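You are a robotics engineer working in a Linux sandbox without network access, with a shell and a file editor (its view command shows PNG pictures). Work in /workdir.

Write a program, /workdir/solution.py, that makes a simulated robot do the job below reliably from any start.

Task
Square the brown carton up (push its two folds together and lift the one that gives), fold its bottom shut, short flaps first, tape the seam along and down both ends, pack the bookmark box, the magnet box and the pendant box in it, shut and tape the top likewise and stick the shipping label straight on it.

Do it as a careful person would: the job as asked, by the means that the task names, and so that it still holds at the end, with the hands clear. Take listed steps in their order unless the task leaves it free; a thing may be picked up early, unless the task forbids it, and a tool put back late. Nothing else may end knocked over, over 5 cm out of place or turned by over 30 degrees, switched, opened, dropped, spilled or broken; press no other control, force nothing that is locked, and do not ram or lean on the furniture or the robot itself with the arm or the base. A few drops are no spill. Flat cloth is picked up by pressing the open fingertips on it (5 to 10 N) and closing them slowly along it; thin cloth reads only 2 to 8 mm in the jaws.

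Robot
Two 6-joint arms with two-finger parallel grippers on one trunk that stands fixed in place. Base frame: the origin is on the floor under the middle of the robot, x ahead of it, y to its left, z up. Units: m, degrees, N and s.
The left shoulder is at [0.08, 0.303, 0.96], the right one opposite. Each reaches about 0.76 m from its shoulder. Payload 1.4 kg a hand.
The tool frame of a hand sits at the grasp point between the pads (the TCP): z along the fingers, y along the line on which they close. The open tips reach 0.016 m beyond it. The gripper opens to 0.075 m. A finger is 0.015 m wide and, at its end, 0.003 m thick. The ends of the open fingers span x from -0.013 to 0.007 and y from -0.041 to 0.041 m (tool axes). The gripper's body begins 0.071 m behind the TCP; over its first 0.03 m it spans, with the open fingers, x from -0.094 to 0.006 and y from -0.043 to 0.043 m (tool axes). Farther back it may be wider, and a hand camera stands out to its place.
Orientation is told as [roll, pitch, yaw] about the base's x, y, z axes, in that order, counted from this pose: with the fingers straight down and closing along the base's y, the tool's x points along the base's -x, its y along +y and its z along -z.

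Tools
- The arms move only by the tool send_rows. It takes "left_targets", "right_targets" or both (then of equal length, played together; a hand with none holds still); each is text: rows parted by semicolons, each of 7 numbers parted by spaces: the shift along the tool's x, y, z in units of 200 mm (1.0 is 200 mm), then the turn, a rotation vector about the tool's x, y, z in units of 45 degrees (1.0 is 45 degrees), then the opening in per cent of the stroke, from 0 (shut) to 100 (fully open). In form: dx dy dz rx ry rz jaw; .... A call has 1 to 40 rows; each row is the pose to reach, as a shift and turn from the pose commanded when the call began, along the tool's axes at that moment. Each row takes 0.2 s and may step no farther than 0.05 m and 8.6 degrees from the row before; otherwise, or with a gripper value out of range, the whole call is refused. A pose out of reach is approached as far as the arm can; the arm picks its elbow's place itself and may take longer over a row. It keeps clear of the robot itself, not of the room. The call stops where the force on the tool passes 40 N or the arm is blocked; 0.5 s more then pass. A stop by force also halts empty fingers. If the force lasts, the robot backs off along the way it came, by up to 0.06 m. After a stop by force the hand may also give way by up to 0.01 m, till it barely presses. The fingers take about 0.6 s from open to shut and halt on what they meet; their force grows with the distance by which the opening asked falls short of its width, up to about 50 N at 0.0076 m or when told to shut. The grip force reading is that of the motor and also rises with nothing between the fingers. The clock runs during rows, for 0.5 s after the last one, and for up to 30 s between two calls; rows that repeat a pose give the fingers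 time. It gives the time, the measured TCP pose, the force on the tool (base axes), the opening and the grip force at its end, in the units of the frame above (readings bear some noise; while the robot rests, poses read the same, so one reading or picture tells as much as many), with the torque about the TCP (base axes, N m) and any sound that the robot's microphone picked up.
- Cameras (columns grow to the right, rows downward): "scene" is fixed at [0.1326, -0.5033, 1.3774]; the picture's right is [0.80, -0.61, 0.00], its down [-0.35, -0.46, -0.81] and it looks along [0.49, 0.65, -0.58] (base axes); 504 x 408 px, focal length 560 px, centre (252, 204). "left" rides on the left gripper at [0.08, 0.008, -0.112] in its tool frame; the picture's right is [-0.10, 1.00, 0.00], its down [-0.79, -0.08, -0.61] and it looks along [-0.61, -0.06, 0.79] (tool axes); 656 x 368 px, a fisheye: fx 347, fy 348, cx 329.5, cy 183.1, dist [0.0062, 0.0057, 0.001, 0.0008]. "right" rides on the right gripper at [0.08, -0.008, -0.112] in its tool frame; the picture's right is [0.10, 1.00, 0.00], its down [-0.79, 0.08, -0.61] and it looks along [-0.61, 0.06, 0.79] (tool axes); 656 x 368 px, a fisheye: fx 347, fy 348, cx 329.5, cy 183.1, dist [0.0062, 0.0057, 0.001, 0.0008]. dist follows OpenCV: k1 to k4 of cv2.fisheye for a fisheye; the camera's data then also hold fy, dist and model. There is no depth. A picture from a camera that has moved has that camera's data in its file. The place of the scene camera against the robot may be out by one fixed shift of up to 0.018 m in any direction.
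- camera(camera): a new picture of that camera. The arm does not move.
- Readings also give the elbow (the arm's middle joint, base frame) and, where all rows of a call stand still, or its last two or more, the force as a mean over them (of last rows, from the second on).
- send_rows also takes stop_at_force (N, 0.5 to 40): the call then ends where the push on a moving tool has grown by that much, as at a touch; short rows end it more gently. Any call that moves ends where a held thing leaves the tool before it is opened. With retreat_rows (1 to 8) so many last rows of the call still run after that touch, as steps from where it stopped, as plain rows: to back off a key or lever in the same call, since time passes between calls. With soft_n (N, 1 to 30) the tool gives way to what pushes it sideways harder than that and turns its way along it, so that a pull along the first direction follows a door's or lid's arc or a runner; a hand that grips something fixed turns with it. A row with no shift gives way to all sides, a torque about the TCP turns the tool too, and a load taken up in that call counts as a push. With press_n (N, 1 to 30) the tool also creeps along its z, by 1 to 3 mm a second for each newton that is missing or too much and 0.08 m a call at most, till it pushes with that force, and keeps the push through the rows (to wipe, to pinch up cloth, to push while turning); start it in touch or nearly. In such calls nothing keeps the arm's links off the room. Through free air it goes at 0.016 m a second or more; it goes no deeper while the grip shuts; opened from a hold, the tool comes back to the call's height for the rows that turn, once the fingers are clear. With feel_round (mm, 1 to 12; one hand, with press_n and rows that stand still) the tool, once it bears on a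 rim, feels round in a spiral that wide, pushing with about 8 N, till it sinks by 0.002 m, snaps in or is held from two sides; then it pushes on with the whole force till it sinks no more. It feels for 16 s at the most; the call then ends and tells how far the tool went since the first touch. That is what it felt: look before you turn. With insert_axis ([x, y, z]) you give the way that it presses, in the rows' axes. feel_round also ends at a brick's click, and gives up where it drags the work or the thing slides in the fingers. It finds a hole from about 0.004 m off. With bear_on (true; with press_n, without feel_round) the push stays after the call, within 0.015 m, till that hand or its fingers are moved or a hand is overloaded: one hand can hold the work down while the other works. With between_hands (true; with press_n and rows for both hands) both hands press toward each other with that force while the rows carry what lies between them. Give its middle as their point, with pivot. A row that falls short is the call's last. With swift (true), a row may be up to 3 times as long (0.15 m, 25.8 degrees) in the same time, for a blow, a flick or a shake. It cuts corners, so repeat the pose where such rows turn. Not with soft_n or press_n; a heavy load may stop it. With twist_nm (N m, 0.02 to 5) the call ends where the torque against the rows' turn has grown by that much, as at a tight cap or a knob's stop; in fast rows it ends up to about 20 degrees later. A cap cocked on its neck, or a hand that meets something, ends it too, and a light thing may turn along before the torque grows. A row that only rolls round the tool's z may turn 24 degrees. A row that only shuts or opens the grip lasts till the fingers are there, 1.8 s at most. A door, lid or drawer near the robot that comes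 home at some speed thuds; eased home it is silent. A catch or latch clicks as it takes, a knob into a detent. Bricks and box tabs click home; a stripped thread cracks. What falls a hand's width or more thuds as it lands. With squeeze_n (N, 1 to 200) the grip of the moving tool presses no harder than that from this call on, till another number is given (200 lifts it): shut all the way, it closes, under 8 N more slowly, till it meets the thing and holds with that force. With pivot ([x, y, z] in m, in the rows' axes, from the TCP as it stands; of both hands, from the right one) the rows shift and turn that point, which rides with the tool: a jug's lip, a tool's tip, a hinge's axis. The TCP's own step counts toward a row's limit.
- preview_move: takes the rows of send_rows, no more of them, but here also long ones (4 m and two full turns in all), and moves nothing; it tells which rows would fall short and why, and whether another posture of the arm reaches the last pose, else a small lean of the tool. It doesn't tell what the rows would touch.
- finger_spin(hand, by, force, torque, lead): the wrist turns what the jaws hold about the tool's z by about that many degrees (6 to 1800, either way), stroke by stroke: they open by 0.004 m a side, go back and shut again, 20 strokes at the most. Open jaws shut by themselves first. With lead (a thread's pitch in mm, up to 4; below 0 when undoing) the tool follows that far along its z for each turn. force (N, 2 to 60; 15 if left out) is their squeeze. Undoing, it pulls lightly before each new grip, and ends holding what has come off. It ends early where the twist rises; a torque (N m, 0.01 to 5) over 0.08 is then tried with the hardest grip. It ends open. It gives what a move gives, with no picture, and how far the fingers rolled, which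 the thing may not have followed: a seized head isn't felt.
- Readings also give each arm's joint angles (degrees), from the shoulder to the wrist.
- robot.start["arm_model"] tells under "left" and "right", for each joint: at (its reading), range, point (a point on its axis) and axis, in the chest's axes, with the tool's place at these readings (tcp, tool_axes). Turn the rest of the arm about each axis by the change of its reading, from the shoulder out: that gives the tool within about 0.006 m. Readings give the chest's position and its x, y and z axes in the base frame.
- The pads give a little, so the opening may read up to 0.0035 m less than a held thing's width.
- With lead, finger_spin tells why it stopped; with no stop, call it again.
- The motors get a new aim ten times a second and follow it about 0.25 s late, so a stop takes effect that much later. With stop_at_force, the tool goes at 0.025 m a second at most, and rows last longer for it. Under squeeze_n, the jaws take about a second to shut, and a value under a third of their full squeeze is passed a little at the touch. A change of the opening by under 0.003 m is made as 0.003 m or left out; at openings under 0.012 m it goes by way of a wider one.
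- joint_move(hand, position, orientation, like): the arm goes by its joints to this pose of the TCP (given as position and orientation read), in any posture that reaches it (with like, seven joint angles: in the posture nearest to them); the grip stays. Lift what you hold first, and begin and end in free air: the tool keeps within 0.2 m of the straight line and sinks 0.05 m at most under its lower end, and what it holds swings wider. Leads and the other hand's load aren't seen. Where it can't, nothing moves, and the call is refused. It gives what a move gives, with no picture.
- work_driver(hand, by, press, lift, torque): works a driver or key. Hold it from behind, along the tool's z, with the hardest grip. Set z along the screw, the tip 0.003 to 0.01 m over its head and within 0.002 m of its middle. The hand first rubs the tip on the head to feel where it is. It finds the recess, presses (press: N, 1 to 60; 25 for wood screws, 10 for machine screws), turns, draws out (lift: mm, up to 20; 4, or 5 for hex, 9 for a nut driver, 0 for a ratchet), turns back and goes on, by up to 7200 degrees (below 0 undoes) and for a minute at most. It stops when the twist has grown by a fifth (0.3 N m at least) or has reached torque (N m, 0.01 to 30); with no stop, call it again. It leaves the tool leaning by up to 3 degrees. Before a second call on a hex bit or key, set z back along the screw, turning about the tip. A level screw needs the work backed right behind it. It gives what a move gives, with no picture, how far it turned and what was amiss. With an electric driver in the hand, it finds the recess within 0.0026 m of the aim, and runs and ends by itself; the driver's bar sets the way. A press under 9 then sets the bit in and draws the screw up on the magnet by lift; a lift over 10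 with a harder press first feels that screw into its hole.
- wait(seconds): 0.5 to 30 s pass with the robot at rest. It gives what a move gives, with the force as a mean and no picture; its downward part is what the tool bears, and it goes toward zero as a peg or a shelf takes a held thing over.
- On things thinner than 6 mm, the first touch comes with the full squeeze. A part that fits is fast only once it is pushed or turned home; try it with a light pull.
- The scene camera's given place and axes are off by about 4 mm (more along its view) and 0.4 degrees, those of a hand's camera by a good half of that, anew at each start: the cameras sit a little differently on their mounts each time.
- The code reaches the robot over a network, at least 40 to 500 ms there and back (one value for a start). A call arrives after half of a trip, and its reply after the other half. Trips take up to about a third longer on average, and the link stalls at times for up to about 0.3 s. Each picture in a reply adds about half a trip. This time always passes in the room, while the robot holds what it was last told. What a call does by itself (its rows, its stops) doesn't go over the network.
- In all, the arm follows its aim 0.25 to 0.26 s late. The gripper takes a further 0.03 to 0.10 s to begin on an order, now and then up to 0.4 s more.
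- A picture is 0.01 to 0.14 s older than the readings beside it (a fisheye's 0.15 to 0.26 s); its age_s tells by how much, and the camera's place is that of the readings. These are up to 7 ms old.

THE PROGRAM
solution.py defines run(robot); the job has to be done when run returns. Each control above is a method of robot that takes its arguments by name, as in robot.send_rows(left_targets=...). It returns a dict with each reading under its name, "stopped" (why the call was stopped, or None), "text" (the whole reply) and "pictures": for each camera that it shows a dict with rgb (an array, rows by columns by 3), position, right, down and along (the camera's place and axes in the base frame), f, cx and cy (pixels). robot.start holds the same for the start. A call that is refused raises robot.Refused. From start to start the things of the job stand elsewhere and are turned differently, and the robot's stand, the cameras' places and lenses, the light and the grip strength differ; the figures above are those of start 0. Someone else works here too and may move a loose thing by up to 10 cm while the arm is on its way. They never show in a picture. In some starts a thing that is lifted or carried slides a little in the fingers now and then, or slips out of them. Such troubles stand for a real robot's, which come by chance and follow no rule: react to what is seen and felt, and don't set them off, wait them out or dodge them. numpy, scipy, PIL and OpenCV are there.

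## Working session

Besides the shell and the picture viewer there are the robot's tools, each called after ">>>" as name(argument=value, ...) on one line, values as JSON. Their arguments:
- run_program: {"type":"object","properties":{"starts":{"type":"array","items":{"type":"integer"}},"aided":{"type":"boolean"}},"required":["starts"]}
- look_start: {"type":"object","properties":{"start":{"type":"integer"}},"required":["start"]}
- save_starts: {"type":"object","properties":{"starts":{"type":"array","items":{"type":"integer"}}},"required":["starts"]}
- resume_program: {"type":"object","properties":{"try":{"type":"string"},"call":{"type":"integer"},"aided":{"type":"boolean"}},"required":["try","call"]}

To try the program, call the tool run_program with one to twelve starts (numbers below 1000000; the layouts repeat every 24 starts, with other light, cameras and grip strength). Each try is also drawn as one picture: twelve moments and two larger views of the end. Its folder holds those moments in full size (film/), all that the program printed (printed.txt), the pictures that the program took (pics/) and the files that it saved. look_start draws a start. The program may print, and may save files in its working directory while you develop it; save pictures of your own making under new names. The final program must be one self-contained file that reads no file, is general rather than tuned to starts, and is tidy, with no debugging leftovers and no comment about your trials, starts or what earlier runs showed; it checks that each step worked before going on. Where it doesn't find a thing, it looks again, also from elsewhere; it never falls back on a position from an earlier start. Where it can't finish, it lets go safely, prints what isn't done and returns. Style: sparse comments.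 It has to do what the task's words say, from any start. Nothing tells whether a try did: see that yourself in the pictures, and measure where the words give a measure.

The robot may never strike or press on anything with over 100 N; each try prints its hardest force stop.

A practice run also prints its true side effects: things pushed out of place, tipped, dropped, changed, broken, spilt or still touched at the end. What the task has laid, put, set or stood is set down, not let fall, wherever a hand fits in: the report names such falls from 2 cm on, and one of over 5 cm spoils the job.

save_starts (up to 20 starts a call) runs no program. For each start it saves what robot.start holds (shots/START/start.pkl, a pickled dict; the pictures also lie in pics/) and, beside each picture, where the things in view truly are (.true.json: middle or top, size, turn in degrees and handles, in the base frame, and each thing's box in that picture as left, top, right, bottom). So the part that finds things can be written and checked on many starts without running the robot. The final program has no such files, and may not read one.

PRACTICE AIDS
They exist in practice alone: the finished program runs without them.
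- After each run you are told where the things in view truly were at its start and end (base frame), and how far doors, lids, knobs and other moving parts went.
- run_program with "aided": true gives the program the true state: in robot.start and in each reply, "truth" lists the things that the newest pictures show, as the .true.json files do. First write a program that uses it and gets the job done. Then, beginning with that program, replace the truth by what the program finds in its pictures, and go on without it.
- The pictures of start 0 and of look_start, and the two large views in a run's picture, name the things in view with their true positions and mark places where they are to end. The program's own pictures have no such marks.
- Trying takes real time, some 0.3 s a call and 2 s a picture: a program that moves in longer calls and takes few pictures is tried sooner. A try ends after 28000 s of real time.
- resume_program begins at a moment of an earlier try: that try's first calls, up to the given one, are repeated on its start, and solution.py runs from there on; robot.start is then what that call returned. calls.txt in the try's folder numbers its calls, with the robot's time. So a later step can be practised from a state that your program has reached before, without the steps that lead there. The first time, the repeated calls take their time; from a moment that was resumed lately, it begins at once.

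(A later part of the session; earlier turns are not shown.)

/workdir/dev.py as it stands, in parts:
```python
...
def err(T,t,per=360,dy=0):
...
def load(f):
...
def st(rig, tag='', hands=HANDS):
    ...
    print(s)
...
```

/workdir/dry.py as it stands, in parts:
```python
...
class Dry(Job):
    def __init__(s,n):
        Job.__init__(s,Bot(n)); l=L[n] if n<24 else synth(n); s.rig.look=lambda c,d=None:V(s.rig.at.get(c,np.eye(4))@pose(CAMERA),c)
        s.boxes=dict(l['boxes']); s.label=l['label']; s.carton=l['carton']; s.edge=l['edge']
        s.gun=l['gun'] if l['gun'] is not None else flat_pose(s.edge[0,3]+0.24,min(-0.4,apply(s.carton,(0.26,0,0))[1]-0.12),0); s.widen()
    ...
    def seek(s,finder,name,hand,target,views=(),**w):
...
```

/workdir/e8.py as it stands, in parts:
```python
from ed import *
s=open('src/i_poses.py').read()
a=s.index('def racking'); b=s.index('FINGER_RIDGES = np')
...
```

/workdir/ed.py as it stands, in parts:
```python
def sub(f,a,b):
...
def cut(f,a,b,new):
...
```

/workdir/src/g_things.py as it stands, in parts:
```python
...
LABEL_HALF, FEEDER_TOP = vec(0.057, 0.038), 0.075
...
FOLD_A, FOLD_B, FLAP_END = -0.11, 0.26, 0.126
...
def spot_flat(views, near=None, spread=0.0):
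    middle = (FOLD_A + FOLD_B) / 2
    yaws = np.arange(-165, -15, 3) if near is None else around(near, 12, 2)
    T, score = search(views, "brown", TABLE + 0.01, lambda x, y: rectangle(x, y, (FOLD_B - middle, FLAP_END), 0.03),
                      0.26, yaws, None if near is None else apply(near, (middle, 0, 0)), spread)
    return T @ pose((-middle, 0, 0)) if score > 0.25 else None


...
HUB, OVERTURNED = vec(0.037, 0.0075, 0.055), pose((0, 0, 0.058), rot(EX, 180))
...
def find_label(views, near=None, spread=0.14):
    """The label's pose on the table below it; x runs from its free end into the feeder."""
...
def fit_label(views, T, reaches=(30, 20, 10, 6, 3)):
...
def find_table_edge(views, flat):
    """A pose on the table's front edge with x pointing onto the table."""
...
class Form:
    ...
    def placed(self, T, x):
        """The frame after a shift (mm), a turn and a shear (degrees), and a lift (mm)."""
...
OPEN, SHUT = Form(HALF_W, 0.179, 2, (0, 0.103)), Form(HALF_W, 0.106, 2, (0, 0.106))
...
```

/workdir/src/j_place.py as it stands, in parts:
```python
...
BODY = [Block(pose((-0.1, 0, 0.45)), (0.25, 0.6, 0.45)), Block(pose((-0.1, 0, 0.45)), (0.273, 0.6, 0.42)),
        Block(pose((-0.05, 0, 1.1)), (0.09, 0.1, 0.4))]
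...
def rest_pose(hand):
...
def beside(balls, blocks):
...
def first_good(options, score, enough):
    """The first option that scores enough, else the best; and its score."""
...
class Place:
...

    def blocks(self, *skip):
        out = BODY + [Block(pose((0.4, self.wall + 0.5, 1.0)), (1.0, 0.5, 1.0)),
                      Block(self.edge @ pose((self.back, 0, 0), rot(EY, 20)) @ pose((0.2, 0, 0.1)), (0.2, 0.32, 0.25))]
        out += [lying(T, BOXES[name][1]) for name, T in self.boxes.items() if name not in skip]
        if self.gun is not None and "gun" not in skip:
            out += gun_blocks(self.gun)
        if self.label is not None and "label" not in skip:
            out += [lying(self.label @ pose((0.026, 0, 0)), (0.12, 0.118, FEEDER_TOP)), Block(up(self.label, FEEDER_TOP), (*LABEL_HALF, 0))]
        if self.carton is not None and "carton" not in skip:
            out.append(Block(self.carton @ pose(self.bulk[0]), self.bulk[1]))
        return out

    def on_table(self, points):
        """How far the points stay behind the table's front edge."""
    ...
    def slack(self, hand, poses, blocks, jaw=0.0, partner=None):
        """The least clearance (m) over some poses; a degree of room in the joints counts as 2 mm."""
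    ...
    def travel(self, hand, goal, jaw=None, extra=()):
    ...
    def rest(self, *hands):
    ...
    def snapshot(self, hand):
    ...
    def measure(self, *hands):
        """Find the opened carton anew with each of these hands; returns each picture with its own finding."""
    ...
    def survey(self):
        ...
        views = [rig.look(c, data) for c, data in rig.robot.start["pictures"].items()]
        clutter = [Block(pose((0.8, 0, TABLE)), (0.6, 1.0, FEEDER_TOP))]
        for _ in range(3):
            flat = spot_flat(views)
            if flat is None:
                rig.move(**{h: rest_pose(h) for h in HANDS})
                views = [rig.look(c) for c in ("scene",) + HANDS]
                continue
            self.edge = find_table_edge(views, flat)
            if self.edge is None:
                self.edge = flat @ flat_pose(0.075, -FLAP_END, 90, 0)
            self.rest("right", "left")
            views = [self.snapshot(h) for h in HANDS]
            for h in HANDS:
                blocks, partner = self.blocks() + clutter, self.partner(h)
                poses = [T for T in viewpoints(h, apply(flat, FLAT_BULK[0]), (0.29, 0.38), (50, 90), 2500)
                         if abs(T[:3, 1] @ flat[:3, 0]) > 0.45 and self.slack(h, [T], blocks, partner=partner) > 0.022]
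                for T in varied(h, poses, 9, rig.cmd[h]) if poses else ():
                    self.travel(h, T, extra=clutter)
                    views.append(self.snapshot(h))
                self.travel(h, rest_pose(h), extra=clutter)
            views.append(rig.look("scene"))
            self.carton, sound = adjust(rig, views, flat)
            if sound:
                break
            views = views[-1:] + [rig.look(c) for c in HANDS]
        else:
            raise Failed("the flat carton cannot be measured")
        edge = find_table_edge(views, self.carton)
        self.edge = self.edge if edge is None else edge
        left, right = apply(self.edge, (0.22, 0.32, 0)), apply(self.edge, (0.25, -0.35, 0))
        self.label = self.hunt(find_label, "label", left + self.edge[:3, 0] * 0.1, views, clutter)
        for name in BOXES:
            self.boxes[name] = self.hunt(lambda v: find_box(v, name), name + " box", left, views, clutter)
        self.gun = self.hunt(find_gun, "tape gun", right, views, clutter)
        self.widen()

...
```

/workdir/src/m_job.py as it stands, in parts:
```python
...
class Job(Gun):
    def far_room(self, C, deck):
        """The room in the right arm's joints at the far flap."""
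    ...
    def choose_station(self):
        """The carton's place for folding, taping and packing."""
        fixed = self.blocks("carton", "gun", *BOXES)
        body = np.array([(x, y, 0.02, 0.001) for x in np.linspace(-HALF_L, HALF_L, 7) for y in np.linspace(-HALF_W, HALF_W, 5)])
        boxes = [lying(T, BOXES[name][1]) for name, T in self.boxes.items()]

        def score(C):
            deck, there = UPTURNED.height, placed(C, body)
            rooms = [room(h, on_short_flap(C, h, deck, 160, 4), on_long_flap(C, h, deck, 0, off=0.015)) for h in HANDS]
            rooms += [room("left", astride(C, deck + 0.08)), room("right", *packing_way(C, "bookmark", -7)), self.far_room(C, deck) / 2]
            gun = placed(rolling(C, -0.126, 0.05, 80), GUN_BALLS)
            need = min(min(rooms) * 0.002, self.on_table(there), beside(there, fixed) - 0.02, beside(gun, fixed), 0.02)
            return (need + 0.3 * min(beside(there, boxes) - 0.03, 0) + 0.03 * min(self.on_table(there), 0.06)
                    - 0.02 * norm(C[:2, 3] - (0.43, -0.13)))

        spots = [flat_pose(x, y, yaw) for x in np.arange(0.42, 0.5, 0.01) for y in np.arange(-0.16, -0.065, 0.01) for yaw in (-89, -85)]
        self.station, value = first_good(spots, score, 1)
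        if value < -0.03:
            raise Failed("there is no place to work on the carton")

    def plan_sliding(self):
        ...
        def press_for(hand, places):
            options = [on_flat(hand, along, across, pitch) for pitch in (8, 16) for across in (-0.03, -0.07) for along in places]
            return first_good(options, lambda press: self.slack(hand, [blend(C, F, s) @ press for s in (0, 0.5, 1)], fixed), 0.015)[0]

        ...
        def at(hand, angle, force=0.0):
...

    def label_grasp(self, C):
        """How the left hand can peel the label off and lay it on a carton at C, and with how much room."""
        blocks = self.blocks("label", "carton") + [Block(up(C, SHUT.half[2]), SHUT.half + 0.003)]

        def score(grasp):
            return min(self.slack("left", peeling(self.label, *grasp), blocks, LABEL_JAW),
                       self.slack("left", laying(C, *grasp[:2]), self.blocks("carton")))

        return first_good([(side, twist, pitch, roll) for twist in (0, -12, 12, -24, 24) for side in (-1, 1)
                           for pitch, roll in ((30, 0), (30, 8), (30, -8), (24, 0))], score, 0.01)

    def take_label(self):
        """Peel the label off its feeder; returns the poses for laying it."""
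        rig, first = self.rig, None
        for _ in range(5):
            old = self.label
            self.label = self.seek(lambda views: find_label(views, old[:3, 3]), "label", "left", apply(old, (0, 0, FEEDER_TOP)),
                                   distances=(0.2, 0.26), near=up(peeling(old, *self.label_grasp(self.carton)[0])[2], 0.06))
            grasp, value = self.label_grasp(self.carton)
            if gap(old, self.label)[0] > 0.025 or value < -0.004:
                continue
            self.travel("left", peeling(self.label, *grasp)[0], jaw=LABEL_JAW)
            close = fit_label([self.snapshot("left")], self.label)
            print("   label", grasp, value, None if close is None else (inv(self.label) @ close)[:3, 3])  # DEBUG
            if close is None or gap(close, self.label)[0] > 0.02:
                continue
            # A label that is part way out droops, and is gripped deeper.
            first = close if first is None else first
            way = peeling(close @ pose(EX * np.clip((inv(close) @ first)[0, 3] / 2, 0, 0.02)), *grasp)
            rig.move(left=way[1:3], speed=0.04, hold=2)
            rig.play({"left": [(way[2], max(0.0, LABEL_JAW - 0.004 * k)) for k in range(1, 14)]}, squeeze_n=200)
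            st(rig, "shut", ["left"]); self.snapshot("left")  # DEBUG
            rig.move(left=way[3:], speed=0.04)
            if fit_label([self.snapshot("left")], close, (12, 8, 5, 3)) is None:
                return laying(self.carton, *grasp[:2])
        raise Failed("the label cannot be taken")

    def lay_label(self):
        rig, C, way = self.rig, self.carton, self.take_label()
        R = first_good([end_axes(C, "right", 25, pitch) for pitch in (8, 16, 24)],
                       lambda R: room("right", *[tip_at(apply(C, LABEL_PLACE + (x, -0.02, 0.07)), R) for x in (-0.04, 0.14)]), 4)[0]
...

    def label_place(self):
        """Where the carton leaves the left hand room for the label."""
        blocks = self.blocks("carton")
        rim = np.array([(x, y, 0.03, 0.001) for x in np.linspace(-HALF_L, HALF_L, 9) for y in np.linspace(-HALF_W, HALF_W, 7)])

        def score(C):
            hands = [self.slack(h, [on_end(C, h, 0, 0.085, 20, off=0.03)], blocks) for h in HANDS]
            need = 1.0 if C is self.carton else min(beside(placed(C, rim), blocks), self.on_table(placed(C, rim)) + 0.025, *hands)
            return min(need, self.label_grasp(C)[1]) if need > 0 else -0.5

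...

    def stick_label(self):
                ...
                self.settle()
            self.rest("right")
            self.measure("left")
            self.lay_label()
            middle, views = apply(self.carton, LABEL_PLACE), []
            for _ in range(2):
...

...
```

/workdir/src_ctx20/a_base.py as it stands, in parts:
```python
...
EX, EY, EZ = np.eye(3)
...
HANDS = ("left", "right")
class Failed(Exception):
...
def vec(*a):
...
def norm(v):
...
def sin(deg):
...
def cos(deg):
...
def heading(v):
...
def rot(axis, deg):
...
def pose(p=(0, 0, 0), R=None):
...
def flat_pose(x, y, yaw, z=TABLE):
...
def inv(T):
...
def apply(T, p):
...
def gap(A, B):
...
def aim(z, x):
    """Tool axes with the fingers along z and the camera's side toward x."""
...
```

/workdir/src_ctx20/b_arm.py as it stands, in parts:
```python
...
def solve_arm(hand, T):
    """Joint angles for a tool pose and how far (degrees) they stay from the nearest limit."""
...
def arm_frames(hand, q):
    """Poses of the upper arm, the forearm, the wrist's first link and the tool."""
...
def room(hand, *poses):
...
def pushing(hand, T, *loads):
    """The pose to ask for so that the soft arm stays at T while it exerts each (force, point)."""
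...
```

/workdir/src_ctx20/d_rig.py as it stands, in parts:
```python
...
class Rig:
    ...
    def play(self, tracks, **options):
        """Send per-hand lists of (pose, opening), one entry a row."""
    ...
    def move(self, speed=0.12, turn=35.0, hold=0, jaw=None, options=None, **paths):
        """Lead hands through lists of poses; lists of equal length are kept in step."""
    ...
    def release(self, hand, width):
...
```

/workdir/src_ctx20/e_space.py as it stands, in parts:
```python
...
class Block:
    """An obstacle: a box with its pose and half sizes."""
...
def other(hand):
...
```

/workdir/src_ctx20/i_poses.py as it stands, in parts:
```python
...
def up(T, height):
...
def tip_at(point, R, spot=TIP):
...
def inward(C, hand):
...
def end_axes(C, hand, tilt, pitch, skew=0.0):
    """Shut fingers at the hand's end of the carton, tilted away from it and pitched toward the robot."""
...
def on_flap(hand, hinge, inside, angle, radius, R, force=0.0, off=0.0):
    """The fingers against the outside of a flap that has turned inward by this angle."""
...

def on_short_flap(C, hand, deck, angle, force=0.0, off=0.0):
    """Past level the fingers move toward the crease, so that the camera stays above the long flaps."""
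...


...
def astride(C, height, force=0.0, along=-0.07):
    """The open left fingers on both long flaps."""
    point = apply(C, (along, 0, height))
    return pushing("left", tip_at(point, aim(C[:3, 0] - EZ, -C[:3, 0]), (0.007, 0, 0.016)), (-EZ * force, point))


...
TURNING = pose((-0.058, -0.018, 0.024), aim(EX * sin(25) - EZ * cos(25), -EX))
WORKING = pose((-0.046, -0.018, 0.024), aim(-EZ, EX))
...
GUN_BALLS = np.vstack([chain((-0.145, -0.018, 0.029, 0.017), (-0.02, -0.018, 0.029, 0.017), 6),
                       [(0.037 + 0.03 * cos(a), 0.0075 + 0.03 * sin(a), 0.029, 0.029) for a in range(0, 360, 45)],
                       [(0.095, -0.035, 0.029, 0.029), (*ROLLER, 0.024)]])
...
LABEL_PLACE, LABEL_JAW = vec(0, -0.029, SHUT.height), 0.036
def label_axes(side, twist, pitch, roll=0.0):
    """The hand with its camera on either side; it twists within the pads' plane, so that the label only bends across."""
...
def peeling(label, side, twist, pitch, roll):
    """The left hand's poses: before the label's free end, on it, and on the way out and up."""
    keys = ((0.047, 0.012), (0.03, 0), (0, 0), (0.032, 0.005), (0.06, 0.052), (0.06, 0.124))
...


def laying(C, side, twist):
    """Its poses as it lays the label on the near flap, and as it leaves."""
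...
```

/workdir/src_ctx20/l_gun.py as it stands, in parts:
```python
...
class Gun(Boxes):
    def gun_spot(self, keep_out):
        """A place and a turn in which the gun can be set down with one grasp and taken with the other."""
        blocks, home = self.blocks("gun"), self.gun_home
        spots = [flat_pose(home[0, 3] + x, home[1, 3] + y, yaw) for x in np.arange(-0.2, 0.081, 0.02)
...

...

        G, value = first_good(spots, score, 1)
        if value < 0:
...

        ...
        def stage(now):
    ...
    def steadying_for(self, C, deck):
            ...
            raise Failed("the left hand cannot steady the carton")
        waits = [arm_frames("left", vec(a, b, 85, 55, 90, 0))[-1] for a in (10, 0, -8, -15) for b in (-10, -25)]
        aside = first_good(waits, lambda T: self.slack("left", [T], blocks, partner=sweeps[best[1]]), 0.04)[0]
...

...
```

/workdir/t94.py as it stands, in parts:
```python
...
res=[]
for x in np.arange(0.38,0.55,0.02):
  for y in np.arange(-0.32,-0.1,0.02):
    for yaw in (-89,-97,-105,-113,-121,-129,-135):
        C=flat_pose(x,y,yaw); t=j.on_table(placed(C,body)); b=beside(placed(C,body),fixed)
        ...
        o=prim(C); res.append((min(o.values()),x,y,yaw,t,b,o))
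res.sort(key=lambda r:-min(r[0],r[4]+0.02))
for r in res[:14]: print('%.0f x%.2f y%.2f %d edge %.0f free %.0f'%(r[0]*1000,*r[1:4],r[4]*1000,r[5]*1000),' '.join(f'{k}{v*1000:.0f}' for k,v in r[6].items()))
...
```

```bash
cd /workdir && cat > t96.py <<'E'
from dry import *
C=flat_pose(0.46,-0.20,-89)
def sf(C,deck,angle,off,pitch,more):
    hand='left'
    n, radius = inward(C, hand), np.interp(angle, (105, 135, 160), (0.057, 0.044, 0.036))
    R = end_axes(C, hand, np.interp(angle, (0, 60, 110, 140), (30, 25, 14, 3))+more, pitch)
    return on_flap(hand, apply(C, (0, -0.012, deck - 0.0065)) - n * 0.11, n, angle, radius, R, 0, off)
def sf2(C,deck,angle,off,pitch,more,roll):
    hand='left'
    n, radius = inward(C, hand), np.interp(angle, (105, 135, 160), (0.057, 0.044, 0.036))
    R = end_axes(C, hand, np.interp(angle, (0, 60, 110, 140), (30, 25, 14, 3))+more, pitch)@rot(EZ,roll)
    return on_flap(hand, apply(C, (0, -0.012, deck - 0.0065)) - n * 0.11, n, angle, radius, R, 0, off)
for C in (flat_pose(0.43,-0.13,-89),flat_pose(0.46,-0.20,-89),flat_pose(0.45,-0.20,-80)):
  print(err(C,None))
  for pitch in (20,28,36):
    for more in (0,8):
      print(pitch,more,[round(room('left',sf(C,d,a,off,pitch,more))) for d in (0.179,0.106) for a,off in((0,0.025),(60,0),(90,0),(120,0),(155,0))])
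  T=sf(C,0.179,120,0,20,0); print(solve_arm('left',T)[0].round(), (inv(C)@T)[:3,:3].round(2))
  for yaw in (0,15,30):
    for slope in (45,38):
      def ast(height):
        a=rot(EZ,yaw)@C[:3,0]
        return tip_at(apply(C,(-0.07,0,height)),aim(a*cos(slope)-EZ*sin(slope),-a),(0.007,0,0.016))
      print('ast',yaw,slope,[(round(room('left',ast(z))),solve_arm('left',ast(z))[0].round()) for z in (0.106,0.26)])
E
python3 t96.py; cut -c1-200 dry.txt | grep -v " ok " ; wc -l dry.txt
```

```text
(430 -130 -89)
20 0 [48, 45, 40, 36, 32, 64, 59, 52, 48, 46]
20 8 [55, 54, 50, 47, 42, 64, 66, 61, 57, 56]
28 0 [58, 55, 51, 47, 43, 64, 67, 61, 57, 57]
28 8 [65, 64, 60, 57, 53, 60, 72, 69, 66, 65]
36 0 [68, 65, 60, 57, 53, 57, 71, 70, 66, 63]
36 8 [64, 72, 68, 66, 63, 53, 65, 70, 72, 70]
[45. 41. 65. 52. 97. 43.] [[-0.   -0.98  0.18]
 [-0.94  0.06  0.34]
 [-0.34 -0.17 -0.92]]
ast 0 45 [(54, array([ 36.,  38.,  88.,  23.,  56., -43.])), (29, array([ 36.,  34.,  58.,  57.,  56., -43.]))]
ast 0 38 [(48, array([ 34.,  36.,  95.,  13.,  50., -41.])), (41, array([ 34.,  29.,  70.,  45.,  50., -41.]))]
ast 15 45 [(64, array([ 38.,  33.,  97.,  11.,  66., -27.])), (42, array([ 38.,  27.,  71.,  43.,  66., -27.]))]
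ast 15 38 [(59, array([ 37.,  31., 105.,  -2.,  61., -25.])), (54, array([ 37.,  21.,  83.,  30.,  61., -25.]))]
ast 30 45 [(73, array([ 41.,  31., 102.,   4.,  77., -13.])), (48, array([ 41.,  23.,  77.,  36.,  77., -13.]))]
ast 30 38 [(64, array([ 40.,  28., 111., -10.,  75., -12.])), (60, array([ 40.,  17.,  89.,  23.,  75., -12.]))]
(460 -200 -89)
20 0 [40, 8, -16, -21, -21, 54, 29, 15, 2, -3]
20 8 [48, 26, 16, 7, 4, 60, 41, 31, 25, 22]
28 0 [51, 27, 15, 5, 3, 63, 41, 31, 23, 21]
28 8 [58, 39, 31, 26, 24, 69, 50, 43, 38, 36]
36 0 [60, 40, 31, 25, 24, 72, 51, 43, 36, 35]
36 8 [66, 49, 43, 39, 37, 70, 59, 52, 48, 46]
[48. 68. 16. 74. 98. 46.] [[ 0.   -0.98  0.18]
 [-0.94  0.06  0.34]
 [-0.34 -0.17 -0.92]]
ast 0 45 [(32, array([ 40.,  53.,  61.,  33.,  58., -39.])), (-21, array([ 40.,  59.,  16.,  72.,  58., -39.]))]
ast 0 38 [(43, array([ 39.,  50.,  72.,  20.,  53., -37.])), (6, array([ 39.,  50.,  35.,  56.,  53., -37.]))]
ast 15 45 [(44, array([ 42.,  48.,  72.,  20.,  68., -24.])), (4, array([ 42.,  50.,  32.,  57.,  68., -24.]))]
ast 15 38 [(55, array([ 41.,  44.,  83.,   6.,  65., -22.])), (28, array([ 41.,  39.,  57.,  38.,  65., -22.]))]
ast 30 45 [(49, array([ 45.,  45.,  78.,  13.,  80., -10.])), (17, array([ 45.,  43.,  45.,  47.,  80., -10.]))]
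ast 30 38 [(60, array([44., 41., 89., -2., 79., -9.])), (36, array([44., 34., 65., 30., 79., -9.]))]
(450 -200 -80)
20 0 [49, 22, 1, -17, -18, 64, 38, 24, 11, 7]
20 8 [60, 38, 27, 18, 15, 72, 50, 40, 32, 29]
28 0 [57, 33, 19, 7, 3, 72, 47, 34, 25, 22]
28 8 [68, 46, 37, 30, 27, 67, 57, 48, 41, 38]
36 0 [66, 42, 31, 22, 20, 68, 54, 43, 34, 32]
36 8 [72, 54, 45, 39, 37, 62, 63, 55, 49, 46]
[ 51.  68.  16.  77. 102.  57.] [[-0.   -0.98  0.18]
 [-0.94  0.06  0.34]
 [-0.34 -0.17 -0.92]]
ast 0 45 [(47, array([ 43.,  46.,  75.,  20.,  65., -28.])), (10, array([ 43.,  46.,  39.,  56.,  65., -28.]))]
ast 0 38 [(57, array([ 42.,  43.,  86.,   7.,  61., -26.])), (31, array([ 42.,  37.,  59.,  39.,  61., -26.]))]
ast 15 45 [(53, array([ 46.,  42.,  82.,  12.,  76., -14.])), (23, array([ 46.,  39.,  52.,  45.,  76., -14.]))]
ast 15 38 [(64, array([ 45.,  39.,  93.,  -2.,  74., -13.])), (40, array([ 45.,  31.,  69.,  29.,  74., -13.]))]
ast 30 45 [(56, array([49., 41., 85.,  9., 89., -1.])), (27, array([49., 37., 55., 42., 89., -1.]))]
ast 30 38 [(66, array([48., 38., 95., -5., 89., -1.])), (43, array([48., 30., 72., 26., 89., -1.]))]
8 dry.txt
```

```bash
cd /workdir && grep -n "rest_pose\|self.wall\|\[1, 3\]\|\[1, 0\]\|spot\[1\]\|\[0, 3\]" src/*.py dev.py dry.py | cut -c1-190; cat src/h_calib.py; grep -n "def find_table_edge" -A28 src/g_things.py
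```

```text
src/b_arm.py:23:    a6 = -math.atan2(M[1, 0], M[1, 1])
src/j_place.py:10:def rest_pose(hand):
src/j_place.py:53:        self.edge, self.wall, self.back = None, 0.41, 0.39
src/j_place.py:58:        out = BODY + [Block(pose((0.4, self.wall + 0.5, 1.0)), (1.0, 0.5, 1.0)),
src/j_place.py:111:            if max(gap(self.rig.cmd[h], rest_pose(h))) > 0.01:
src/j_place.py:112:                self.travel(h, rest_pose(h), jaw=0.0)
src/j_place.py:165:            hand = HANDS[int(spot[1] < 0)]
src/j_place.py:204:            T = T @ flat_pose(0, 0, 180 * (T[1, 0] > 0), 0)
src/j_place.py:225:                rig.move(**{h: rest_pose(h) for h in HANDS})
src/j_place.py:240:                self.travel(h, rest_pose(h), extra=clutter)
src/j_place.py:260:        self.wall = max(self.wall, max(p[1] for p in corners + [apply(self.label, (0, 0.06, 0))]) + 0.07)
src/k_boxes.py:58:        spots = [flat_pose(x, y, yaw) for x in np.arange(0.26, 0.62, 0.025) for y in np.arange(-0.6, self.wall, 0.025)
src/k_boxes.py:62:                across = self.form is not None and hand == "left" and S[1, 3] < self.station[1, 3]
src/k_boxes.py:174:            return (self.carry(name, keep_out, lambda S: S[1, 3] < self.station[1, 3] and self.packable(name, S, later))
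src/k_boxes.py:218:                hand = HANDS[int(T[1, 3] < self.station[1, 3])]
src/l_gun.py:11:        spots = [flat_pose(home[0, 3] + x, home[1, 3] + y, yaw) for x in np.arange(-0.2, 0.081, 0.02)
src/l_gun.py:18:                       ) - 0.03 * abs(G[1, 3] - home[1, 3]) - 0.01 * abs(G[0, 3] - home[0, 3])
src/l_gun.py:68:            return (self.on_table(S[:3, 3]) > 0.08 and S[1, 3] > min(self.gun[1, 3], G[1, 3]) - 0.01 and stage(S)
src/l_gun.py:126:        plan, far = self.plan_righting(), gap(self.gun @ OVERTURNED, rest_pose("right"))[0]
src/l_gun.py:128:            return self.drag_gun(lambda S: self.on_table(S[:3, 3]) > 0.08 and gap(S, rest_pose("right"))[0] < far - 0.04)
src/m_job.py:338:            holder = HANDS[int((inv(C) @ self.carton)[1, 3] > 0)] if self.folded > 45 else None
src/m_job.py:462:            way = peeling(close @ pose(EX * np.clip((inv(close) @ first)[0, 3] / 2, 0, 0.02)), *grasp)
dry.py:22:        s.T={h:rest_pose(h) for h in HANDS}; s.o=dict.fromkeys(HANDS,0.0); s.start=dict(s.start,**s.reply())
# ---------------------------------------------------------------- calibration on the flat carton

CAMERA = vec(0.08, 0, -0.112)


def looking(eye, target, down, aside=0.0):
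    """The tool pose whose camera stands at eye and shows the target at the fingertips, or that far aside."""
    R = aim(np.subtract(target, eye), -np.asarray(down, float)) @ rot(EX, aside) @ rot(EY, 29)
    return pose(eye - R @ CAMERA, R)


def in_sight(T, points):
    """The share of the points that the camera of a hand at T sees past its shut fingers."""
    x, y, z = ((apply(inv(T), points) - CAMERA) @ rot(EY, -37.7)).T
    aside, rise = np.abs(np.degrees(np.arctan2(y, z))), np.degrees(np.arctan2(x, np.hypot(y, z)))
    return ((aside < 48) & (rise < 26) & (rise > -13) & (aside > 0.75 * (14 - rise))).mean()


def viewpoints(hand, target, distances, elevations, count, aside=0.0):
    dice = np.random.default_rng(1)
    for _ in range(count):
        up, round_, roll = dice.uniform(*elevations), dice.uniform(0, 360), dice.uniform(0, 360)
        ray = vec(cos(up) * cos(round_), cos(up) * sin(round_), sin(up))
        down = rot(ray, roll) @ np.cross(ray, EX + EY * 0.1)
        T = looking(target + ray * dice.uniform(*distances), target, down, dice.uniform(-aside, aside))
        if room(hand, T) > 10:
            yield T


def varied(hand, poses, count, start):
    """Poses that differ most in their joint angles, in a handy order."""
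    Q = np.array([solve_arm(hand, T)[0] for T in poses])
    spread = Q / vec(12, 25, 25, 30, 25, 45)
    picks = [int(np.linalg.norm(spread - spread.mean(0), axis=1).argmin())]
    while len(picks) < min(count, len(poses)):
        picks.append(int(np.linalg.norm(spread[:, None] - spread[picks], axis=-1).min(1).argmax()))
    order, q = [], solve_arm(hand, start)[0]
    while picks:
        picks.sort(key=lambda i: -np.abs(Q[i] - q).max())
        order.append(picks.pop())
        q = Q[order[-1]]
    return [poses[i] for i in order]


def nudge(x):
    return pose(x[:3] * 0.001, expm(np.radians(x[3:])))


def flat_marks(view, flat, reach, eye=None):
    field = view.field("warm")
    found = [trace(view, field, edges, flat, reach, eye, edges is FLAT_SLOTS) for edges in (FLAT_RIMS, FLAT_SLOTS)]
    return [np.vstack([f[i] for f in found]) for i in range(3)]


def match_flat(view, flat, first, reaches):
    """The carton's edges in a picture whose camera is not quite at the pose first."""
    x = np.zeros(6)
    for reach in reaches:
        marks = flat_marks(view, flat, reach, first @ nudge(x))
        fit = least_squares(lambda x: np.r_[misfit(view, marks, flat, first @ nudge(x)), x[:3] / 30, x[3:] / 10],
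                            x, loss="cauchy", f_scale=max(0.7, reach / 6), max_nfev=25)
        x = fit.x
    good = np.abs(fit.fun[:-6]) < 1.2
    return [m[good] for m in marks] if good.sum() >= 60 else None


def adjust(rig, views, flat):
    """Fit the joints' offsets and sag, the cameras' seats and the carton's pose to all pictures."""
    seat = vec(2, 2, 2, 0.25, 0.25, 0.25)
    prior = np.r_[[1, 2, 2, 3, 3, 3, 0, 2, 2, 10, 10, 10] * 2, seat, seat, seat * (6, 6, 6, 2, 2, 2), 50, 50, 10]

    def adopt(x, views):
        x = x * prior
        rig.offset.update(left=x[:12].reshape(2, 6), right=x[12:24].reshape(2, 6))
        rig.mount.update(left=nudge(x[24:30]), right=nudge(x[30:36]), scene=nudge(x[36:42]))
        for view in views:
            rig.repose(view)
        return slid(flat, x[42:])

    def errors(x):
        T = adopt(x, [view for view, _ in pairs])
        return [misfit(view, marks, T) for view, marks in pairs]

    x, T = np.zeros(len(prior)), flat
    for first in (True, False, False):
        pairs = []
        for view in views:
            rough = spot_flat([view], T, 0.07) if first else T
            marks = None if rough is None else match_flat(view, T, T @ inv(rough) @ view.T, (20, 12, 6, 3)[2 - 2 * first:])
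            pairs += [] if marks is None else [(view, marks)]
        for loss, scale in (("soft_l1", 1.5), ("cauchy", 0.5))[1 - first:]:
            x = least_squares(lambda x: np.r_[np.concatenate([[]] + errors(x)) * 0.2, x], x, loss=loss, f_scale=scale, max_nfev=12).x
        fitting = [view.name for (view, _), e in zip(pairs, errors(x)) if np.sqrt(np.mean(e ** 2)) < 2.5]
        print("  calib", [round(float(np.sqrt(np.mean(e ** 2))), 1) for e in errors(x)])  # DEBUG
        T = adopt(x, views)
    rig.recount()
    return T, min(fitting.count(h) for h in HANDS) >= 5
214:def find_table_edge(views, flat):
215-    """A pose on the table's front edge with x pointing onto the table."""
216-    centre = apply(flat, (0.075, 0, 0))
217-    image, seen, cells = level_map(views, [v.field("floor") for v in views], TABLE, centre - 0.45, centre + 0.45)
218-    points, floor = cells[seen > 0] - centre, image[seen > 0] > 0.4
219-    best = (0, None)
220-    for yaw in np.arange(-70, 71, 2.0):
221-        rows = np.round(points @ vec(cos(yaw), sin(yaw), 0) / GRID).astype(int) + 200
222-        count = np.bincount(rows, floor, 400)
223-        step = np.convolve(count, [-1] * 4 + [1] * 4, "same")
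224-        if step.max() > best[0]:
225-            best = (step.max(), flat_pose(*centre[:2], yaw) @ pose(((step.argmax() - 200.5) * GRID, 0, 0)))
226-    return best[1] if best[0] > 60 else None
227-
228-
229-class Form:
230-    """A state of the opened carton: its outline, its tube's axis and where its walls lie on that."""
231-
232-    def __init__(self, half_width, height, axis, walls, gable=0.0, gape=0.016, limp=False):
233-        self.height, self.across, self.limp = height, 3 - axis, limp
234-        self.half = vec(HALF_L, half_width, (height + gable) / 2)
235-        edges = cuboid((-HALF_L, -half_width, 0), (HALF_L, half_width, height))
236-        on_walls = (edges[:, axis] > walls[0]) & (edges[:, axis] < walls[1])
237-        self.edges = edges[(edges[:, 3 + axis] == 0) & (edges[:, 2] < height - gable + 0.001) | on_walls]
238-        ridges = [(x, y, height + gable) for x in (-0.11, 0, 0.11) for y in (-gape, gape)]
239-        self.hull = np.vstack([edges[::4, :3], ridges])
240-
241-    def placed(self, T, x):
242-        """The frame after a shift (mm), a turn and a shear (degrees), and a lift (mm)."""
```

```bash
cd /workdir && python3 - <<'E'
from ed import *
# frame of the room
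sub('j_place.py','''def rest_pose(hand):
    return arm_frames(hand, vec(4, 0, 92, 68, 90, 0))[-1]


''','')
sub('j_place.py','''        self.edge, self.wall, self.back = None, 0.41, 0.39
''','''        self.edge, self.facing, self.wall, self.back = None, 0.0, 0.41, 0.39
''')
sub('j_place.py','''    def blocks(self, *skip):
        out = BODY + [Block(pose((0.4, self.wall + 0.5, 1.0)), (1.0, 0.5, 1.0)),
''','''    def set_edge(self, edge):
        self.edge, self.facing = edge, 15 * round(heading(edge[:3, 0]) / 15)

    def spot(self, ahead, left, yaw=0.0):
        """A pose on the table, counted from the robot's middle along the table's axes."""
        return flat_pose(0, 0, self.facing) @ flat_pose(ahead, left, yaw, 0)

    def leftward(self, point):
        return point[1] * cos(self.facing) - point[0] * sin(self.facing)

    def posture(self, hand, swing=4, lean=0, elbow=92, wrist=68):
        """A pose that faces the table; without angles, the one at rest."""
        return arm_frames(hand, vec(swing + MIRROR[hand] * self.facing, lean, elbow, wrist, 90, 0))[-1]

    def blocks(self, *skip):
        out = BODY + [Block(self.spot(0.4, self.wall + 0.5), (1.0, 0.5, 1.0)),
''')
sub('j_place.py','''            if max(gap(self.rig.cmd[h], rest_pose(h))) > 0.01:
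                self.travel(h, rest_pose(h), jaw=0.0)''','''            if max(gap(self.rig.cmd[h], self.posture(h))) > 0.01:
                self.travel(h, self.posture(h), jaw=0.0)''')
sub('j_place.py','rig.move(**{h: rest_pose(h) for h in HANDS})','rig.move(**{h: self.posture(h, solve_arm(h, rig.at[h])[0][0] * 0.6) for h in HANDS})')
sub('j_place.py','self.travel(h, rest_pose(h), extra=clutter)','self.travel(h, self.posture(h), extra=clutter)')
sub('j_place.py','''            self.edge = find_table_edge(views, flat)
            if self.edge is None:
                self.edge = flat @ flat_pose(0.075, -FLAP_END, 90, 0)
''','''            self.set_edge(find_table_edge(views, flat, flat @ flat_pose(0.075, -FLAP_END, 90, 0)))
''')
sub('j_place.py','''        edge = find_table_edge(views, self.carton)
        self.edge = self.edge if edge is None else edge
''','''        self.set_edge(find_table_edge(views, self.carton, self.edge))
''')
sub('g_things.py','''def find_table_edge(views, flat):
    """A pose on the table's front edge with x pointing onto the table."""''','''def find_table_edge(views, flat, guess):
    """A pose on the table's front edge with x pointing onto the table."""''')
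sub('g_things.py','return best[1] if best[0] > 60 else None','return best[1] if best[0] > 60 else guess')
sub('g_things.py','np.arange(-165, -15, 3)','np.arange(-177, -15, 3)')
sub('j_place.py','max(p[1] for p in corners + [apply(self.label, (0, 0.06, 0))]) + 0.07)','max(map(self.leftward, corners + [apply(self.label, (0, 0.06, 0))])) + 0.07)')
sub('k_boxes.py','''        spots = [flat_pose(x, y, yaw) for x in np.arange(0.26, 0.62, 0.025) for y''','''        spots = [self.spot(x, y, yaw) for x in np.arange(0.26, 0.62 - 0.2 * sin(self.facing), 0.025) for y''')
cut('l_gun.py','''        blocks, home = self.blocks("gun"), self.gun_home''','''        G, value = first_good(spots, score, 1)''','''        blocks, home = self.blocks("gun"), flat_pose(*self.gun_home[:2, 3], self.facing)
        spots = [home @ flat_pose(x, y, yaw, 0) for x in np.arange(-0.2, 0.081, 0.02)
                 for y in np.arange(-0.12, 0.061, 0.02) for yaw in range(40, 111, 7)]

        def score(G):
            balls, moved = placed(G, GUN_BALLS), np.abs(apply(inv(home), G[:3, 3]))
            holds = [up(G @ grasp, z) for grasp in (TURNING, WORKING) for z in (0, 0.08)]
            need = min(room("right", *holds) * 0.002, beside(balls, blocks + keep_out), self.on_table(balls[6:]) - 0.029, 0.022)
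            return need - moved @ (0.01, 0.03, 0)

''')
sub('l_gun.py','''            return (self.on_table(S[:3, 3]) > 0.08 and S[1, 3] > min(self.gun[1, 3], G[1, 3]) - 0.01 and stage(S)
''','''            there, now, goal = (self.leftward(T[:3, 3]) for T in (S, self.gun, G))
            return (self.on_table(S[:3, 3]) > 0.08 and there > min(now, goal) - 0.01 and stage(S)
''')
sub('l_gun.py','gap(self.gun @ OVERTURNED, rest_pose("right"))[0]','gap(self.gun @ OVERTURNED, self.posture("right"))[0]')
sub('l_gun.py','gap(S, rest_pose("right"))[0]','gap(S, self.posture("right"))[0]')
sub('l_gun.py','''[arm_frames("left", vec(a, b, 85, 55, 90, 0))[-1] for a in''','''[self.posture("left", a, b, 85, 55) for a in''')
# stretch
sub('i_poses.py','''def on_short_flap(C, hand, deck, angle, force=0.0, off=0.0):''','''def stretch(C, hand):
    """From 0 to 1: how much a hand has to lean in order to reach the carton."""
    return np.clip((norm(C[:2, 3] - (0.06, -0.3 * MIRROR[hand])) - 0.6) / 0.05, 0, 1)


def on_short_flap(C, hand, deck, angle, force=0.0, off=0.0):''')
sub('i_poses.py','''    n, radius = inward(C, hand), np.interp(angle, (105, 135, 160), (0.057, 0.044, 0.036))
    R = end_axes(C, hand, np.interp(angle, (0, 60, 110, 140), (30, 25, 14, 3)), 20)
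    return on_flap(hand, apply(C, (0, -0.012, deck''','''    n, radius, far = inward(C, hand), np.interp(angle, (105, 135, 160), (0.057, 0.044, 0.036)), stretch(C, hand)
    R = end_axes(C, hand, np.interp(angle, (0, 60, 110, 140), (30, 25, 14, 3)) + 9 * far, 20 + 10 * far)
    return on_flap(hand, apply(C, (0, 0.01 * far - 0.012, deck''')
sub('i_poses.py','''    point = apply(C, (along, 0, height))
    return pushing("left", tip_at(point, aim(C[:3, 0] - EZ, -C[:3, 0]), (0.007, 0, 0.016)), (-EZ * force, point))''','''    point, far = apply(C, (along, 0, height)), stretch(C, "left")
    ahead = rot(EZ, 22 * far) @ C[:3, 0] * (1 + 0.25 * far)
    return pushing("left", tip_at(point, aim(ahead - EZ, -ahead), (0.007, 0, 0.016)), (-EZ * force, point))''')
cut('i_poses.py','def laying(C, side, twist):',None,'''def laying(C, hand, side, twist):
    """Its poses as it lays the label on the near flap, and as it leaves."""
    keys = ((-0.045, 0.11), (-0.043, 0.067), (-0.05, 0.042), (-0.057, 0.015), (-0.09, 0.022), (-0.14, 0.07))
    place = C @ pose(LABEL_PLACE, rot(EZ, 90 + 90 * MIRROR[hand]))
    return [place @ pose((along, 0, height), label_axes(side, twist, 20)) for along, height in keys]


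def dabbing(C, hand, pitch, along, across, height, force=0.0):
    """The other hand's shut fingers over the label."""
    point = apply(C, LABEL_PLACE + (MIRROR[hand] * along, across, height))
    return pushing(hand, tip_at(point, end_axes(C, hand, 25, pitch)), (-EZ * force, point))
''')
sub('i_poses.py','''"""The left hand's poses: before the label's''','''"""A hand's poses: before the label's''')
cut('m_job.py','    def label_grasp(self, C):','    def label_place(self):','''    def label_grasp(self, C):
        """The hand and the grasp that can peel the label off and lay it on a carton at C, and with how much room."""
        blocks = self.blocks("label", "carton") + [Block(up(C, SHUT.half[2]), SHUT.half + 0.003)]

        def score(option):
            hand, grasp = option
            return min(self.slack(hand, peeling(self.label, *grasp), blocks, LABEL_JAW),
                       self.slack(hand, laying(C, hand, *grasp[:2]), self.blocks("carton")))

        return first_good([(hand, (side, twist, pitch, roll)) for hand in HANDS for twist in (0, -12, 12, -24, 24) for side in (-1, 1)
                           for pitch, roll in ((30, 0), (30, 8), (30, -8), (24, 0))], score, 0.01)

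    def take_label(self):
        """Peel the label off its feeder; returns the hand and its poses for laying it."""
        rig, first = self.rig, None
        for _ in range(5):
            old, (looker, grasp) = self.label, self.label_grasp(self.carton)[0]
            self.rest(other(looker))
            self.label = self.seek(lambda views: find_label(views, old[:3, 3]), "label", looker, apply(old, (0, 0, FEEDER_TOP)),
                                   distances=(0.2, 0.26), near=up(peeling(old, *grasp)[2], 0.06))
            (hand, grasp), value = self.label_grasp(self.carton)
            if gap(old, self.label)[0] > 0.025 or value < -0.004 or hand != looker:
                continue
            self.travel(hand, peeling(self.label, *grasp)[0], jaw=LABEL_JAW)
            close = fit_label([self.snapshot(hand)], self.label)
            print("   label", (hand, grasp), value, None if close is None else (inv(self.label) @ close)[:3, 3])  # DEBUG
            if close is None or gap(close, self.label)[0] > 0.02:
                continue
            # A label that is part way out droops, and is gripped deeper.
            first = close if first is None else first
            way = peeling(close @ pose(EX * np.clip((inv(close) @ first)[0, 3] / 2, 0, 0.02)), *grasp)
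            rig.move(speed=0.04, hold=2, **{hand: way[1:3]})
            rig.play({hand: [(way[2], max(0.0, LABEL_JAW - 0.004 * k)) for k in range(1, 14)]}, squeeze_n=200)
            st(rig, "shut", [hand]); self.snapshot(hand)  # DEBUG
            rig.move(speed=0.04, **{hand: way[3:]})
            if fit_label([self.snapshot(hand)], close, (12, 8, 5, 3)) is None:
                return hand, laying(self.carton, hand, *grasp[:2])
        raise Failed("the label cannot be taken")

    def lay_label(self):
        rig, C, (hand, way) = self.rig, self.carton, self.take_label()
        helper = other(hand)
        pitch = first_good(range(8, 49, 8), lambda p: room(helper, *[dabbing(C, helper, p, x, y, 0.07) for x in (-0.04, 0.14)
                                                                     for y in (-0.02, 0.02)]), 4)[0]

        def dabs(*keys):
            return {helper: [dabbing(C, helper, pitch, *key) for key in keys]}

        self.travel(helper, dabbing(C, helper, pitch, 0.14, 0, 0.07), jaw=0.0)
        self.load[hand] = np.array([(x, 0, z, 0.025) for x in (-0.02, 0.02) for z in (0.03, 0.07, 0.1)])
        self.travel(hand, way[0])
        self.load[hand] = None
        rig.move(speed=0.03, hold=2, **{hand: way[1:4]})
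        rig.move(speed=0.05, hold=2, **dabs((0.03, 0, 0.025), (0.03, 0, 0.003), (0.03, 0, 0, 5)))
        rig.release(hand, 0.008)
        rig.move(speed=0.04, **{hand: way[4:]})
        self.rest(hand)
        spots = ((0, 0), (-0.04, 0.02), (-0.04, -0.02), (0, -0.02), (0.042, -0.02), (0.042, 0.02), (0, 0.02))
        keys = [(*spot, *press) for spot in spots for press in ((0.008, 0), (0, 6), (0, 6), (0.008, 0))]
        rig.move(speed=0.05, **dabs((0.03, 0, 0.01), *keys, (0.08, 0, 0.06)))

''')
sub('m_job.py','''            self.rest("right")
            self.measure("left")
            self.lay_label()
''','''            hand = self.label_grasp(self.carton)[0][0]
            self.rest(other(hand))
            self.measure(hand)
            self.lay_label()
            self.rest("left")
''')
E
sed -i "s/s.T={h:rest_pose(h) for h in HANDS}/s.T={h:arm_frames(h,vec(4-MIRROR[h]*45*(n==22),0,92,68,90,0))[-1] for h in HANDS}/; s/s.edge=l\['edge'\]/s.set_edge(l['edge'])/" dry.py; grep -n "def aim" -A8 src/a_base.py; sleep 500; cut -c1-200 dry.txt | grep -v " ok " ; wc -l dry.txt
```

```text
110:def aim(z, x):
111-    """Tool axes with the fingers along z and the camera's side toward x."""
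112-    z = unit(z)
113-    x = unit(np.asarray(x, float) - np.dot(x, z) * z)
114-    return np.column_stack([x, np.cross(z, x), z])
115-
116-
117-def from_rpy(rpy):
118-    return Rotation.from_euler("xyz", rpy, degrees=True).as_matrix() @ DOWN
     13 odd: making ro:OUT OF REACH left [35. 71. 28. 68. 56. 16.] .. making ro:OUT OF REACH left [34. 88. 16. 67. 55. -6.]
     28 odd: making ro:OUT OF REACH left [31. 65. 28. 67. 60. -2.] .. making ro:OUT OF REACH left [36. 88. 16. 65. 56. -1.]
45 dry.txt
```

```bash
cd /workdir && python3 - <<'E'
from ed import *
sub('j_place.py','self.posture(h, solve_arm(h, rig.at[h])[0][0] * 0.6)','self.posture(h)')
E
sleep 330; cut -c1-200 dry.txt | grep -B1 -v " ok " ; wc -l dry.txt; awk '{print $(NF-3)}' dry.txt | sort -g | head -8 | tr '\n' ' '
```

```text
118 cpu 32 sim 857 calls 350 ok D (450 -150 -89) slid 71 40  (-1, 0, 30, 0) 0.047794988257395574 [0. 0. 0.]
     13 odd: making ro:OUT OF REACH left [35. 71. 28. 68. 56. 16.] .. making ro:OUT OF REACH left [34. 88. 16. 67. 55. -6.]
--
137 cpu 38 sim 869 calls 351 ok D (459 -165 -100) slid 57 27  (-1, 0, 30, 0) 0.047794988257395574 [0. 0. 0.]
     28 odd: making ro:OUT OF REACH left [31. 65. 28. 67. 60. -2.] .. making ro:OUT OF REACH left [36. 88. 16. 65. 56. -1.]
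--
157 cpu 31 sim 833 calls 336 ok D (445 -134 -91)  (-1, 0, 30, 0) 0.03838400176773749 [0. 0. 0.]
158 cpu 24 sim 507 calls 212 <lambda>:576 pack:239 fetch:221 hunt:169 <lambda>:221 find_box:73 search:25 AttributeError("'V' object has no attribute 'field'")
62 dry.txt
has 0.011157182667544447 0.01220117613928585 0.013105029768715243 0.014545242642788687 0.017448309850019456 0.018415419601969053 0.020677777235114374 
```

```bash
cd /workdir && cat > t97.py <<'E'
from dry import *
def st1(n):
    with contextlib.redirect_stdout(io.StringIO()):
        j=Dry(n); t=time.time()
        try: j.choose_station()
        except Failed: pass
    body = np.array([(x, y, 0.02, 0.001) for x in np.linspace(-HALF_L, HALF_L, 7) for y in np.linspace(-HALF_W, HALF_W, 5)])
    return f"{n}:{err(j.station,None)} e{j.on_table(placed(j.station,body))*1000:.0f} f{j.far_room(j.station,0.179):.0f} s{stretch(j.station,'left'):.1f}"
with Pool(2) as p: print(' | '.join(p.map(st1,range(24))))
E
python3 t97.py; python3 - <<'E'
from ed import *
cut('m_job.py','            need = min(min(rooms) * 0.002, self.on_table(there)','        self.station, value = first_good','''            rim = self.on_table(there)
            need = min(min(rooms) * 0.002, max(rim, 0.012), beside(there, fixed) - 0.02, beside(gun, fixed), 0.02)
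            return (need + 0.3 * min(beside(there, boxes) - 0.03, 0) + np.interp(rim, (-0.1, -0.025, 0.012, 0.06), (-0.1, -0.01, 0, 0.0015))
                    - 0.02 * norm(C[:2, 3] - (0.43, -0.13)))

        spots = [flat_pose(x, y, yaw) for x in np.arange(0.42, 0.5, 0.01) for y in np.arange(-0.23, -0.065, 0.01) for yaw in (-89, -85)]
''')
sub('m_job.py','for pitch in (8, 16) for across in (-0.03, -0.07)','for pitch in (8, 16, 28, 40) for across in (-0.03, -0.07)')
E
time python3 t97.py; python3 dry.py 22 118
```

```text
0:(450 -130 -89) e54 f40 s0.0 | 1:(430 -130 -89) e119 f48 s0.0 | 2:(430 -130 -89) e87 f48 s0.0 | 3:(430 -130 -89) e86 f48 s0.0 | 4:(450 -130 -89) e54 f40 s0.0 | 5:(430 -130 -89) e74 f48 s0.0 | 6:(480 -150 -89) e43 f25 s0.3 | 7:(450 -130 -89) e58 f40 s0.0 | 8:(430 -130 -89) e93 f48 s0.0 | 9:(480 -150 -89) e32 f25 s0.3 | 10:(430 -130 -89) e86 f48 s0.0 | 11:(430 -130 -89) e77 f48 s0.0 | 12:(430 -130 -89) e85 f48 s0.0 | 13:(430 -150 -89) e84 f48 s0.0 | 14:(420 -130 -89) e92 f51 s0.0 | 15:(420 -150 -89) e118 f51 s0.0 | 16:(450 -130 -89) e58 f40 s0.0 | 17:(430 -130 -89) e83 f48 s0.0 | 18:(430 -130 -89) e74 f48 s0.0 | 19:(430 -130 -89) e73 f48 s0.0 | 20:(450 -130 -89) e62 f40 s0.0 | 21:(430 -130 -89) e134 f48 s0.0 | 22:(450 -160 -85) e-66 f35 s0.1 | 23:(470 -120 -89) e59 f30 s0.0
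0:(450 -130 -89) e54 f40 s0.0 | 1:(430 -130 -89) e119 f48 s0.0 | 2:(430 -130 -89) e87 f48 s0.0 | 3:(430 -130 -89) e86 f48 s0.0 | 4:(460 -130 -89) e64 f35 s0.0 | 5:(430 -130 -89) e74 f48 s0.0 | 6:(480 -150 -89) e43 f25 s0.3 | 7:(450 -130 -89) e58 f40 s0.0 | 8:(430 -130 -89) e93 f48 s0.0 | 9:(480 -150 -89) e32 f25 s0.3 | 10:(430 -130 -89) e86 f48 s0.0 | 11:(430 -130 -89) e77 f48 s0.0 | 12:(430 -130 -89) e85 f48 s0.0 | 13:(430 -150 -89) e84 f48 s0.0 | 14:(420 -130 -89) e92 f51 s0.0 | 15:(420 -150 -89) e118 f51 s0.0 | 16:(450 -130 -89) e58 f40 s0.0 | 17:(430 -130 -89) e83 f48 s0.0 | 18:(430 -130 -89) e74 f48 s0.0 | 19:(430 -130 -89) e73 f48 s0.0 | 20:(450 -130 -89) e62 f40 s0.0 | 21:(430 -130 -89) e134 f48 s0.0 | 22:(440 -230 -85) e-25 f36 s1.0 | 23:(470 -120 -89) e59 f30 s0.0
22 cpu 7 sim 9 calls 6 FAILED in making room: there is no place to work on the carton make_room choose_station
118 cpu 38 sim 857 calls 349 ok D (450 -150 -89) slid 71 40  ('left', (-1, 0, 30, 0)) 0.047794988257395574 [0. 0. 0.]
real	0m28.611s
user	0m56.226s
sys	0m0.109s
```

```bash
cd /workdir && sed -i 's/for yaw in (-89,-97,-105,-113,-121,-129,-135)/for yaw in (-85,-89,-97,-105,-113)/; s/np.arange(0.38,0.55,0.02)/np.arange(0.38,0.55,0.01)/; s/np.arange(-0.32,-0.1,0.02)/np.arange(-0.32,-0.1,0.01)/; s/r\[4\]+0.02/r[4]+0.04/' t94.py && python3 t94.py | cut -c1-150
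```

```text
7 x0.41 y-0.26 -89 edge -24 free 78 sfl24 lfl13 endl52 sfr20 lfr55 endr55 astr48 pack67 tape12 gun7
7 x0.43 y-0.25 -85 edge -18 free 48 sfl18 lfl11 endl52 sfr13 lfr52 endr52 astr48 pack68 tape10 gun7
6 x0.40 y-0.27 -89 edge -24 free 87 sfl17 lfl7 endl52 sfr17 lfr56 endr55 astr47 pack68 tape6 gun21
4 x0.42 y-0.25 -85 edge -25 free 58 sfl28 lfl24 endl53 sfr14 lfr53 endr53 astr48 pack68 tape4 gun14
4 x0.42 y-0.26 -85 edge -18 free 59 sfl11 lfl6 endl52 sfr11 lfr53 endr52 astr47 pack69 tape4 gun21
-0 x0.43 y-0.24 -85 edge -25 free 49 sfl33 lfl27 endl53 sfr16 lfr52 endr53 astr48 pack67 tape10 gun-0
-0 x0.39 y-0.28 -89 edge -25 free 96 sfl8 lfl-0 endl52 sfr15 lfr56 endr55 astr47 pack69 tape1 gun36
-1 x0.41 y-0.26 -85 edge -25 free 69 sfl22 lfl19 endl53 sfr12 lfr54 endr53 astr48 pack69 tape-1 gun28
-2 x0.41 y-0.27 -85 edge -18 free 72 sfl2 lfl-1 endl52 sfr9 lfr54 endr52 astr47 pack67 tape-2 gun35
-4 x0.42 y-0.26 -89 edge -17 free 68 sfl14 lfl-4 endl51 sfr19 lfr54 endr54 astr47 pack67 tape18 gun0
-7 x0.42 y-0.25 -89 edge -24 free 66 sfl29 lfl17 endl52 sfr23 lfr54 endr55 astr48 pack66 tape19 gun-7
-7 x0.44 y-0.24 -85 edge -18 free 39 sfl24 lfl15 endl52 sfr15 lfr51 endr52 astr48 pack66 tape17 gun-7
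-7 x0.44 y-0.25 -85 edge -11 free 38 sfl6 lfl-7 endl52 sfr11 lfr51 endr52 astr47 pack67 tape16 gun-0
-8 x0.38 y-0.28 -97 edge -27 free 114 sfl20 lfl-8 endl51 sfr28 lfr58 endr45 astr42 pack65 tape24 gun5
sfl3 lfl44 endl-19 sfr56 lfr54 endr58 astr33 pack51 tape-54 gun-99
```

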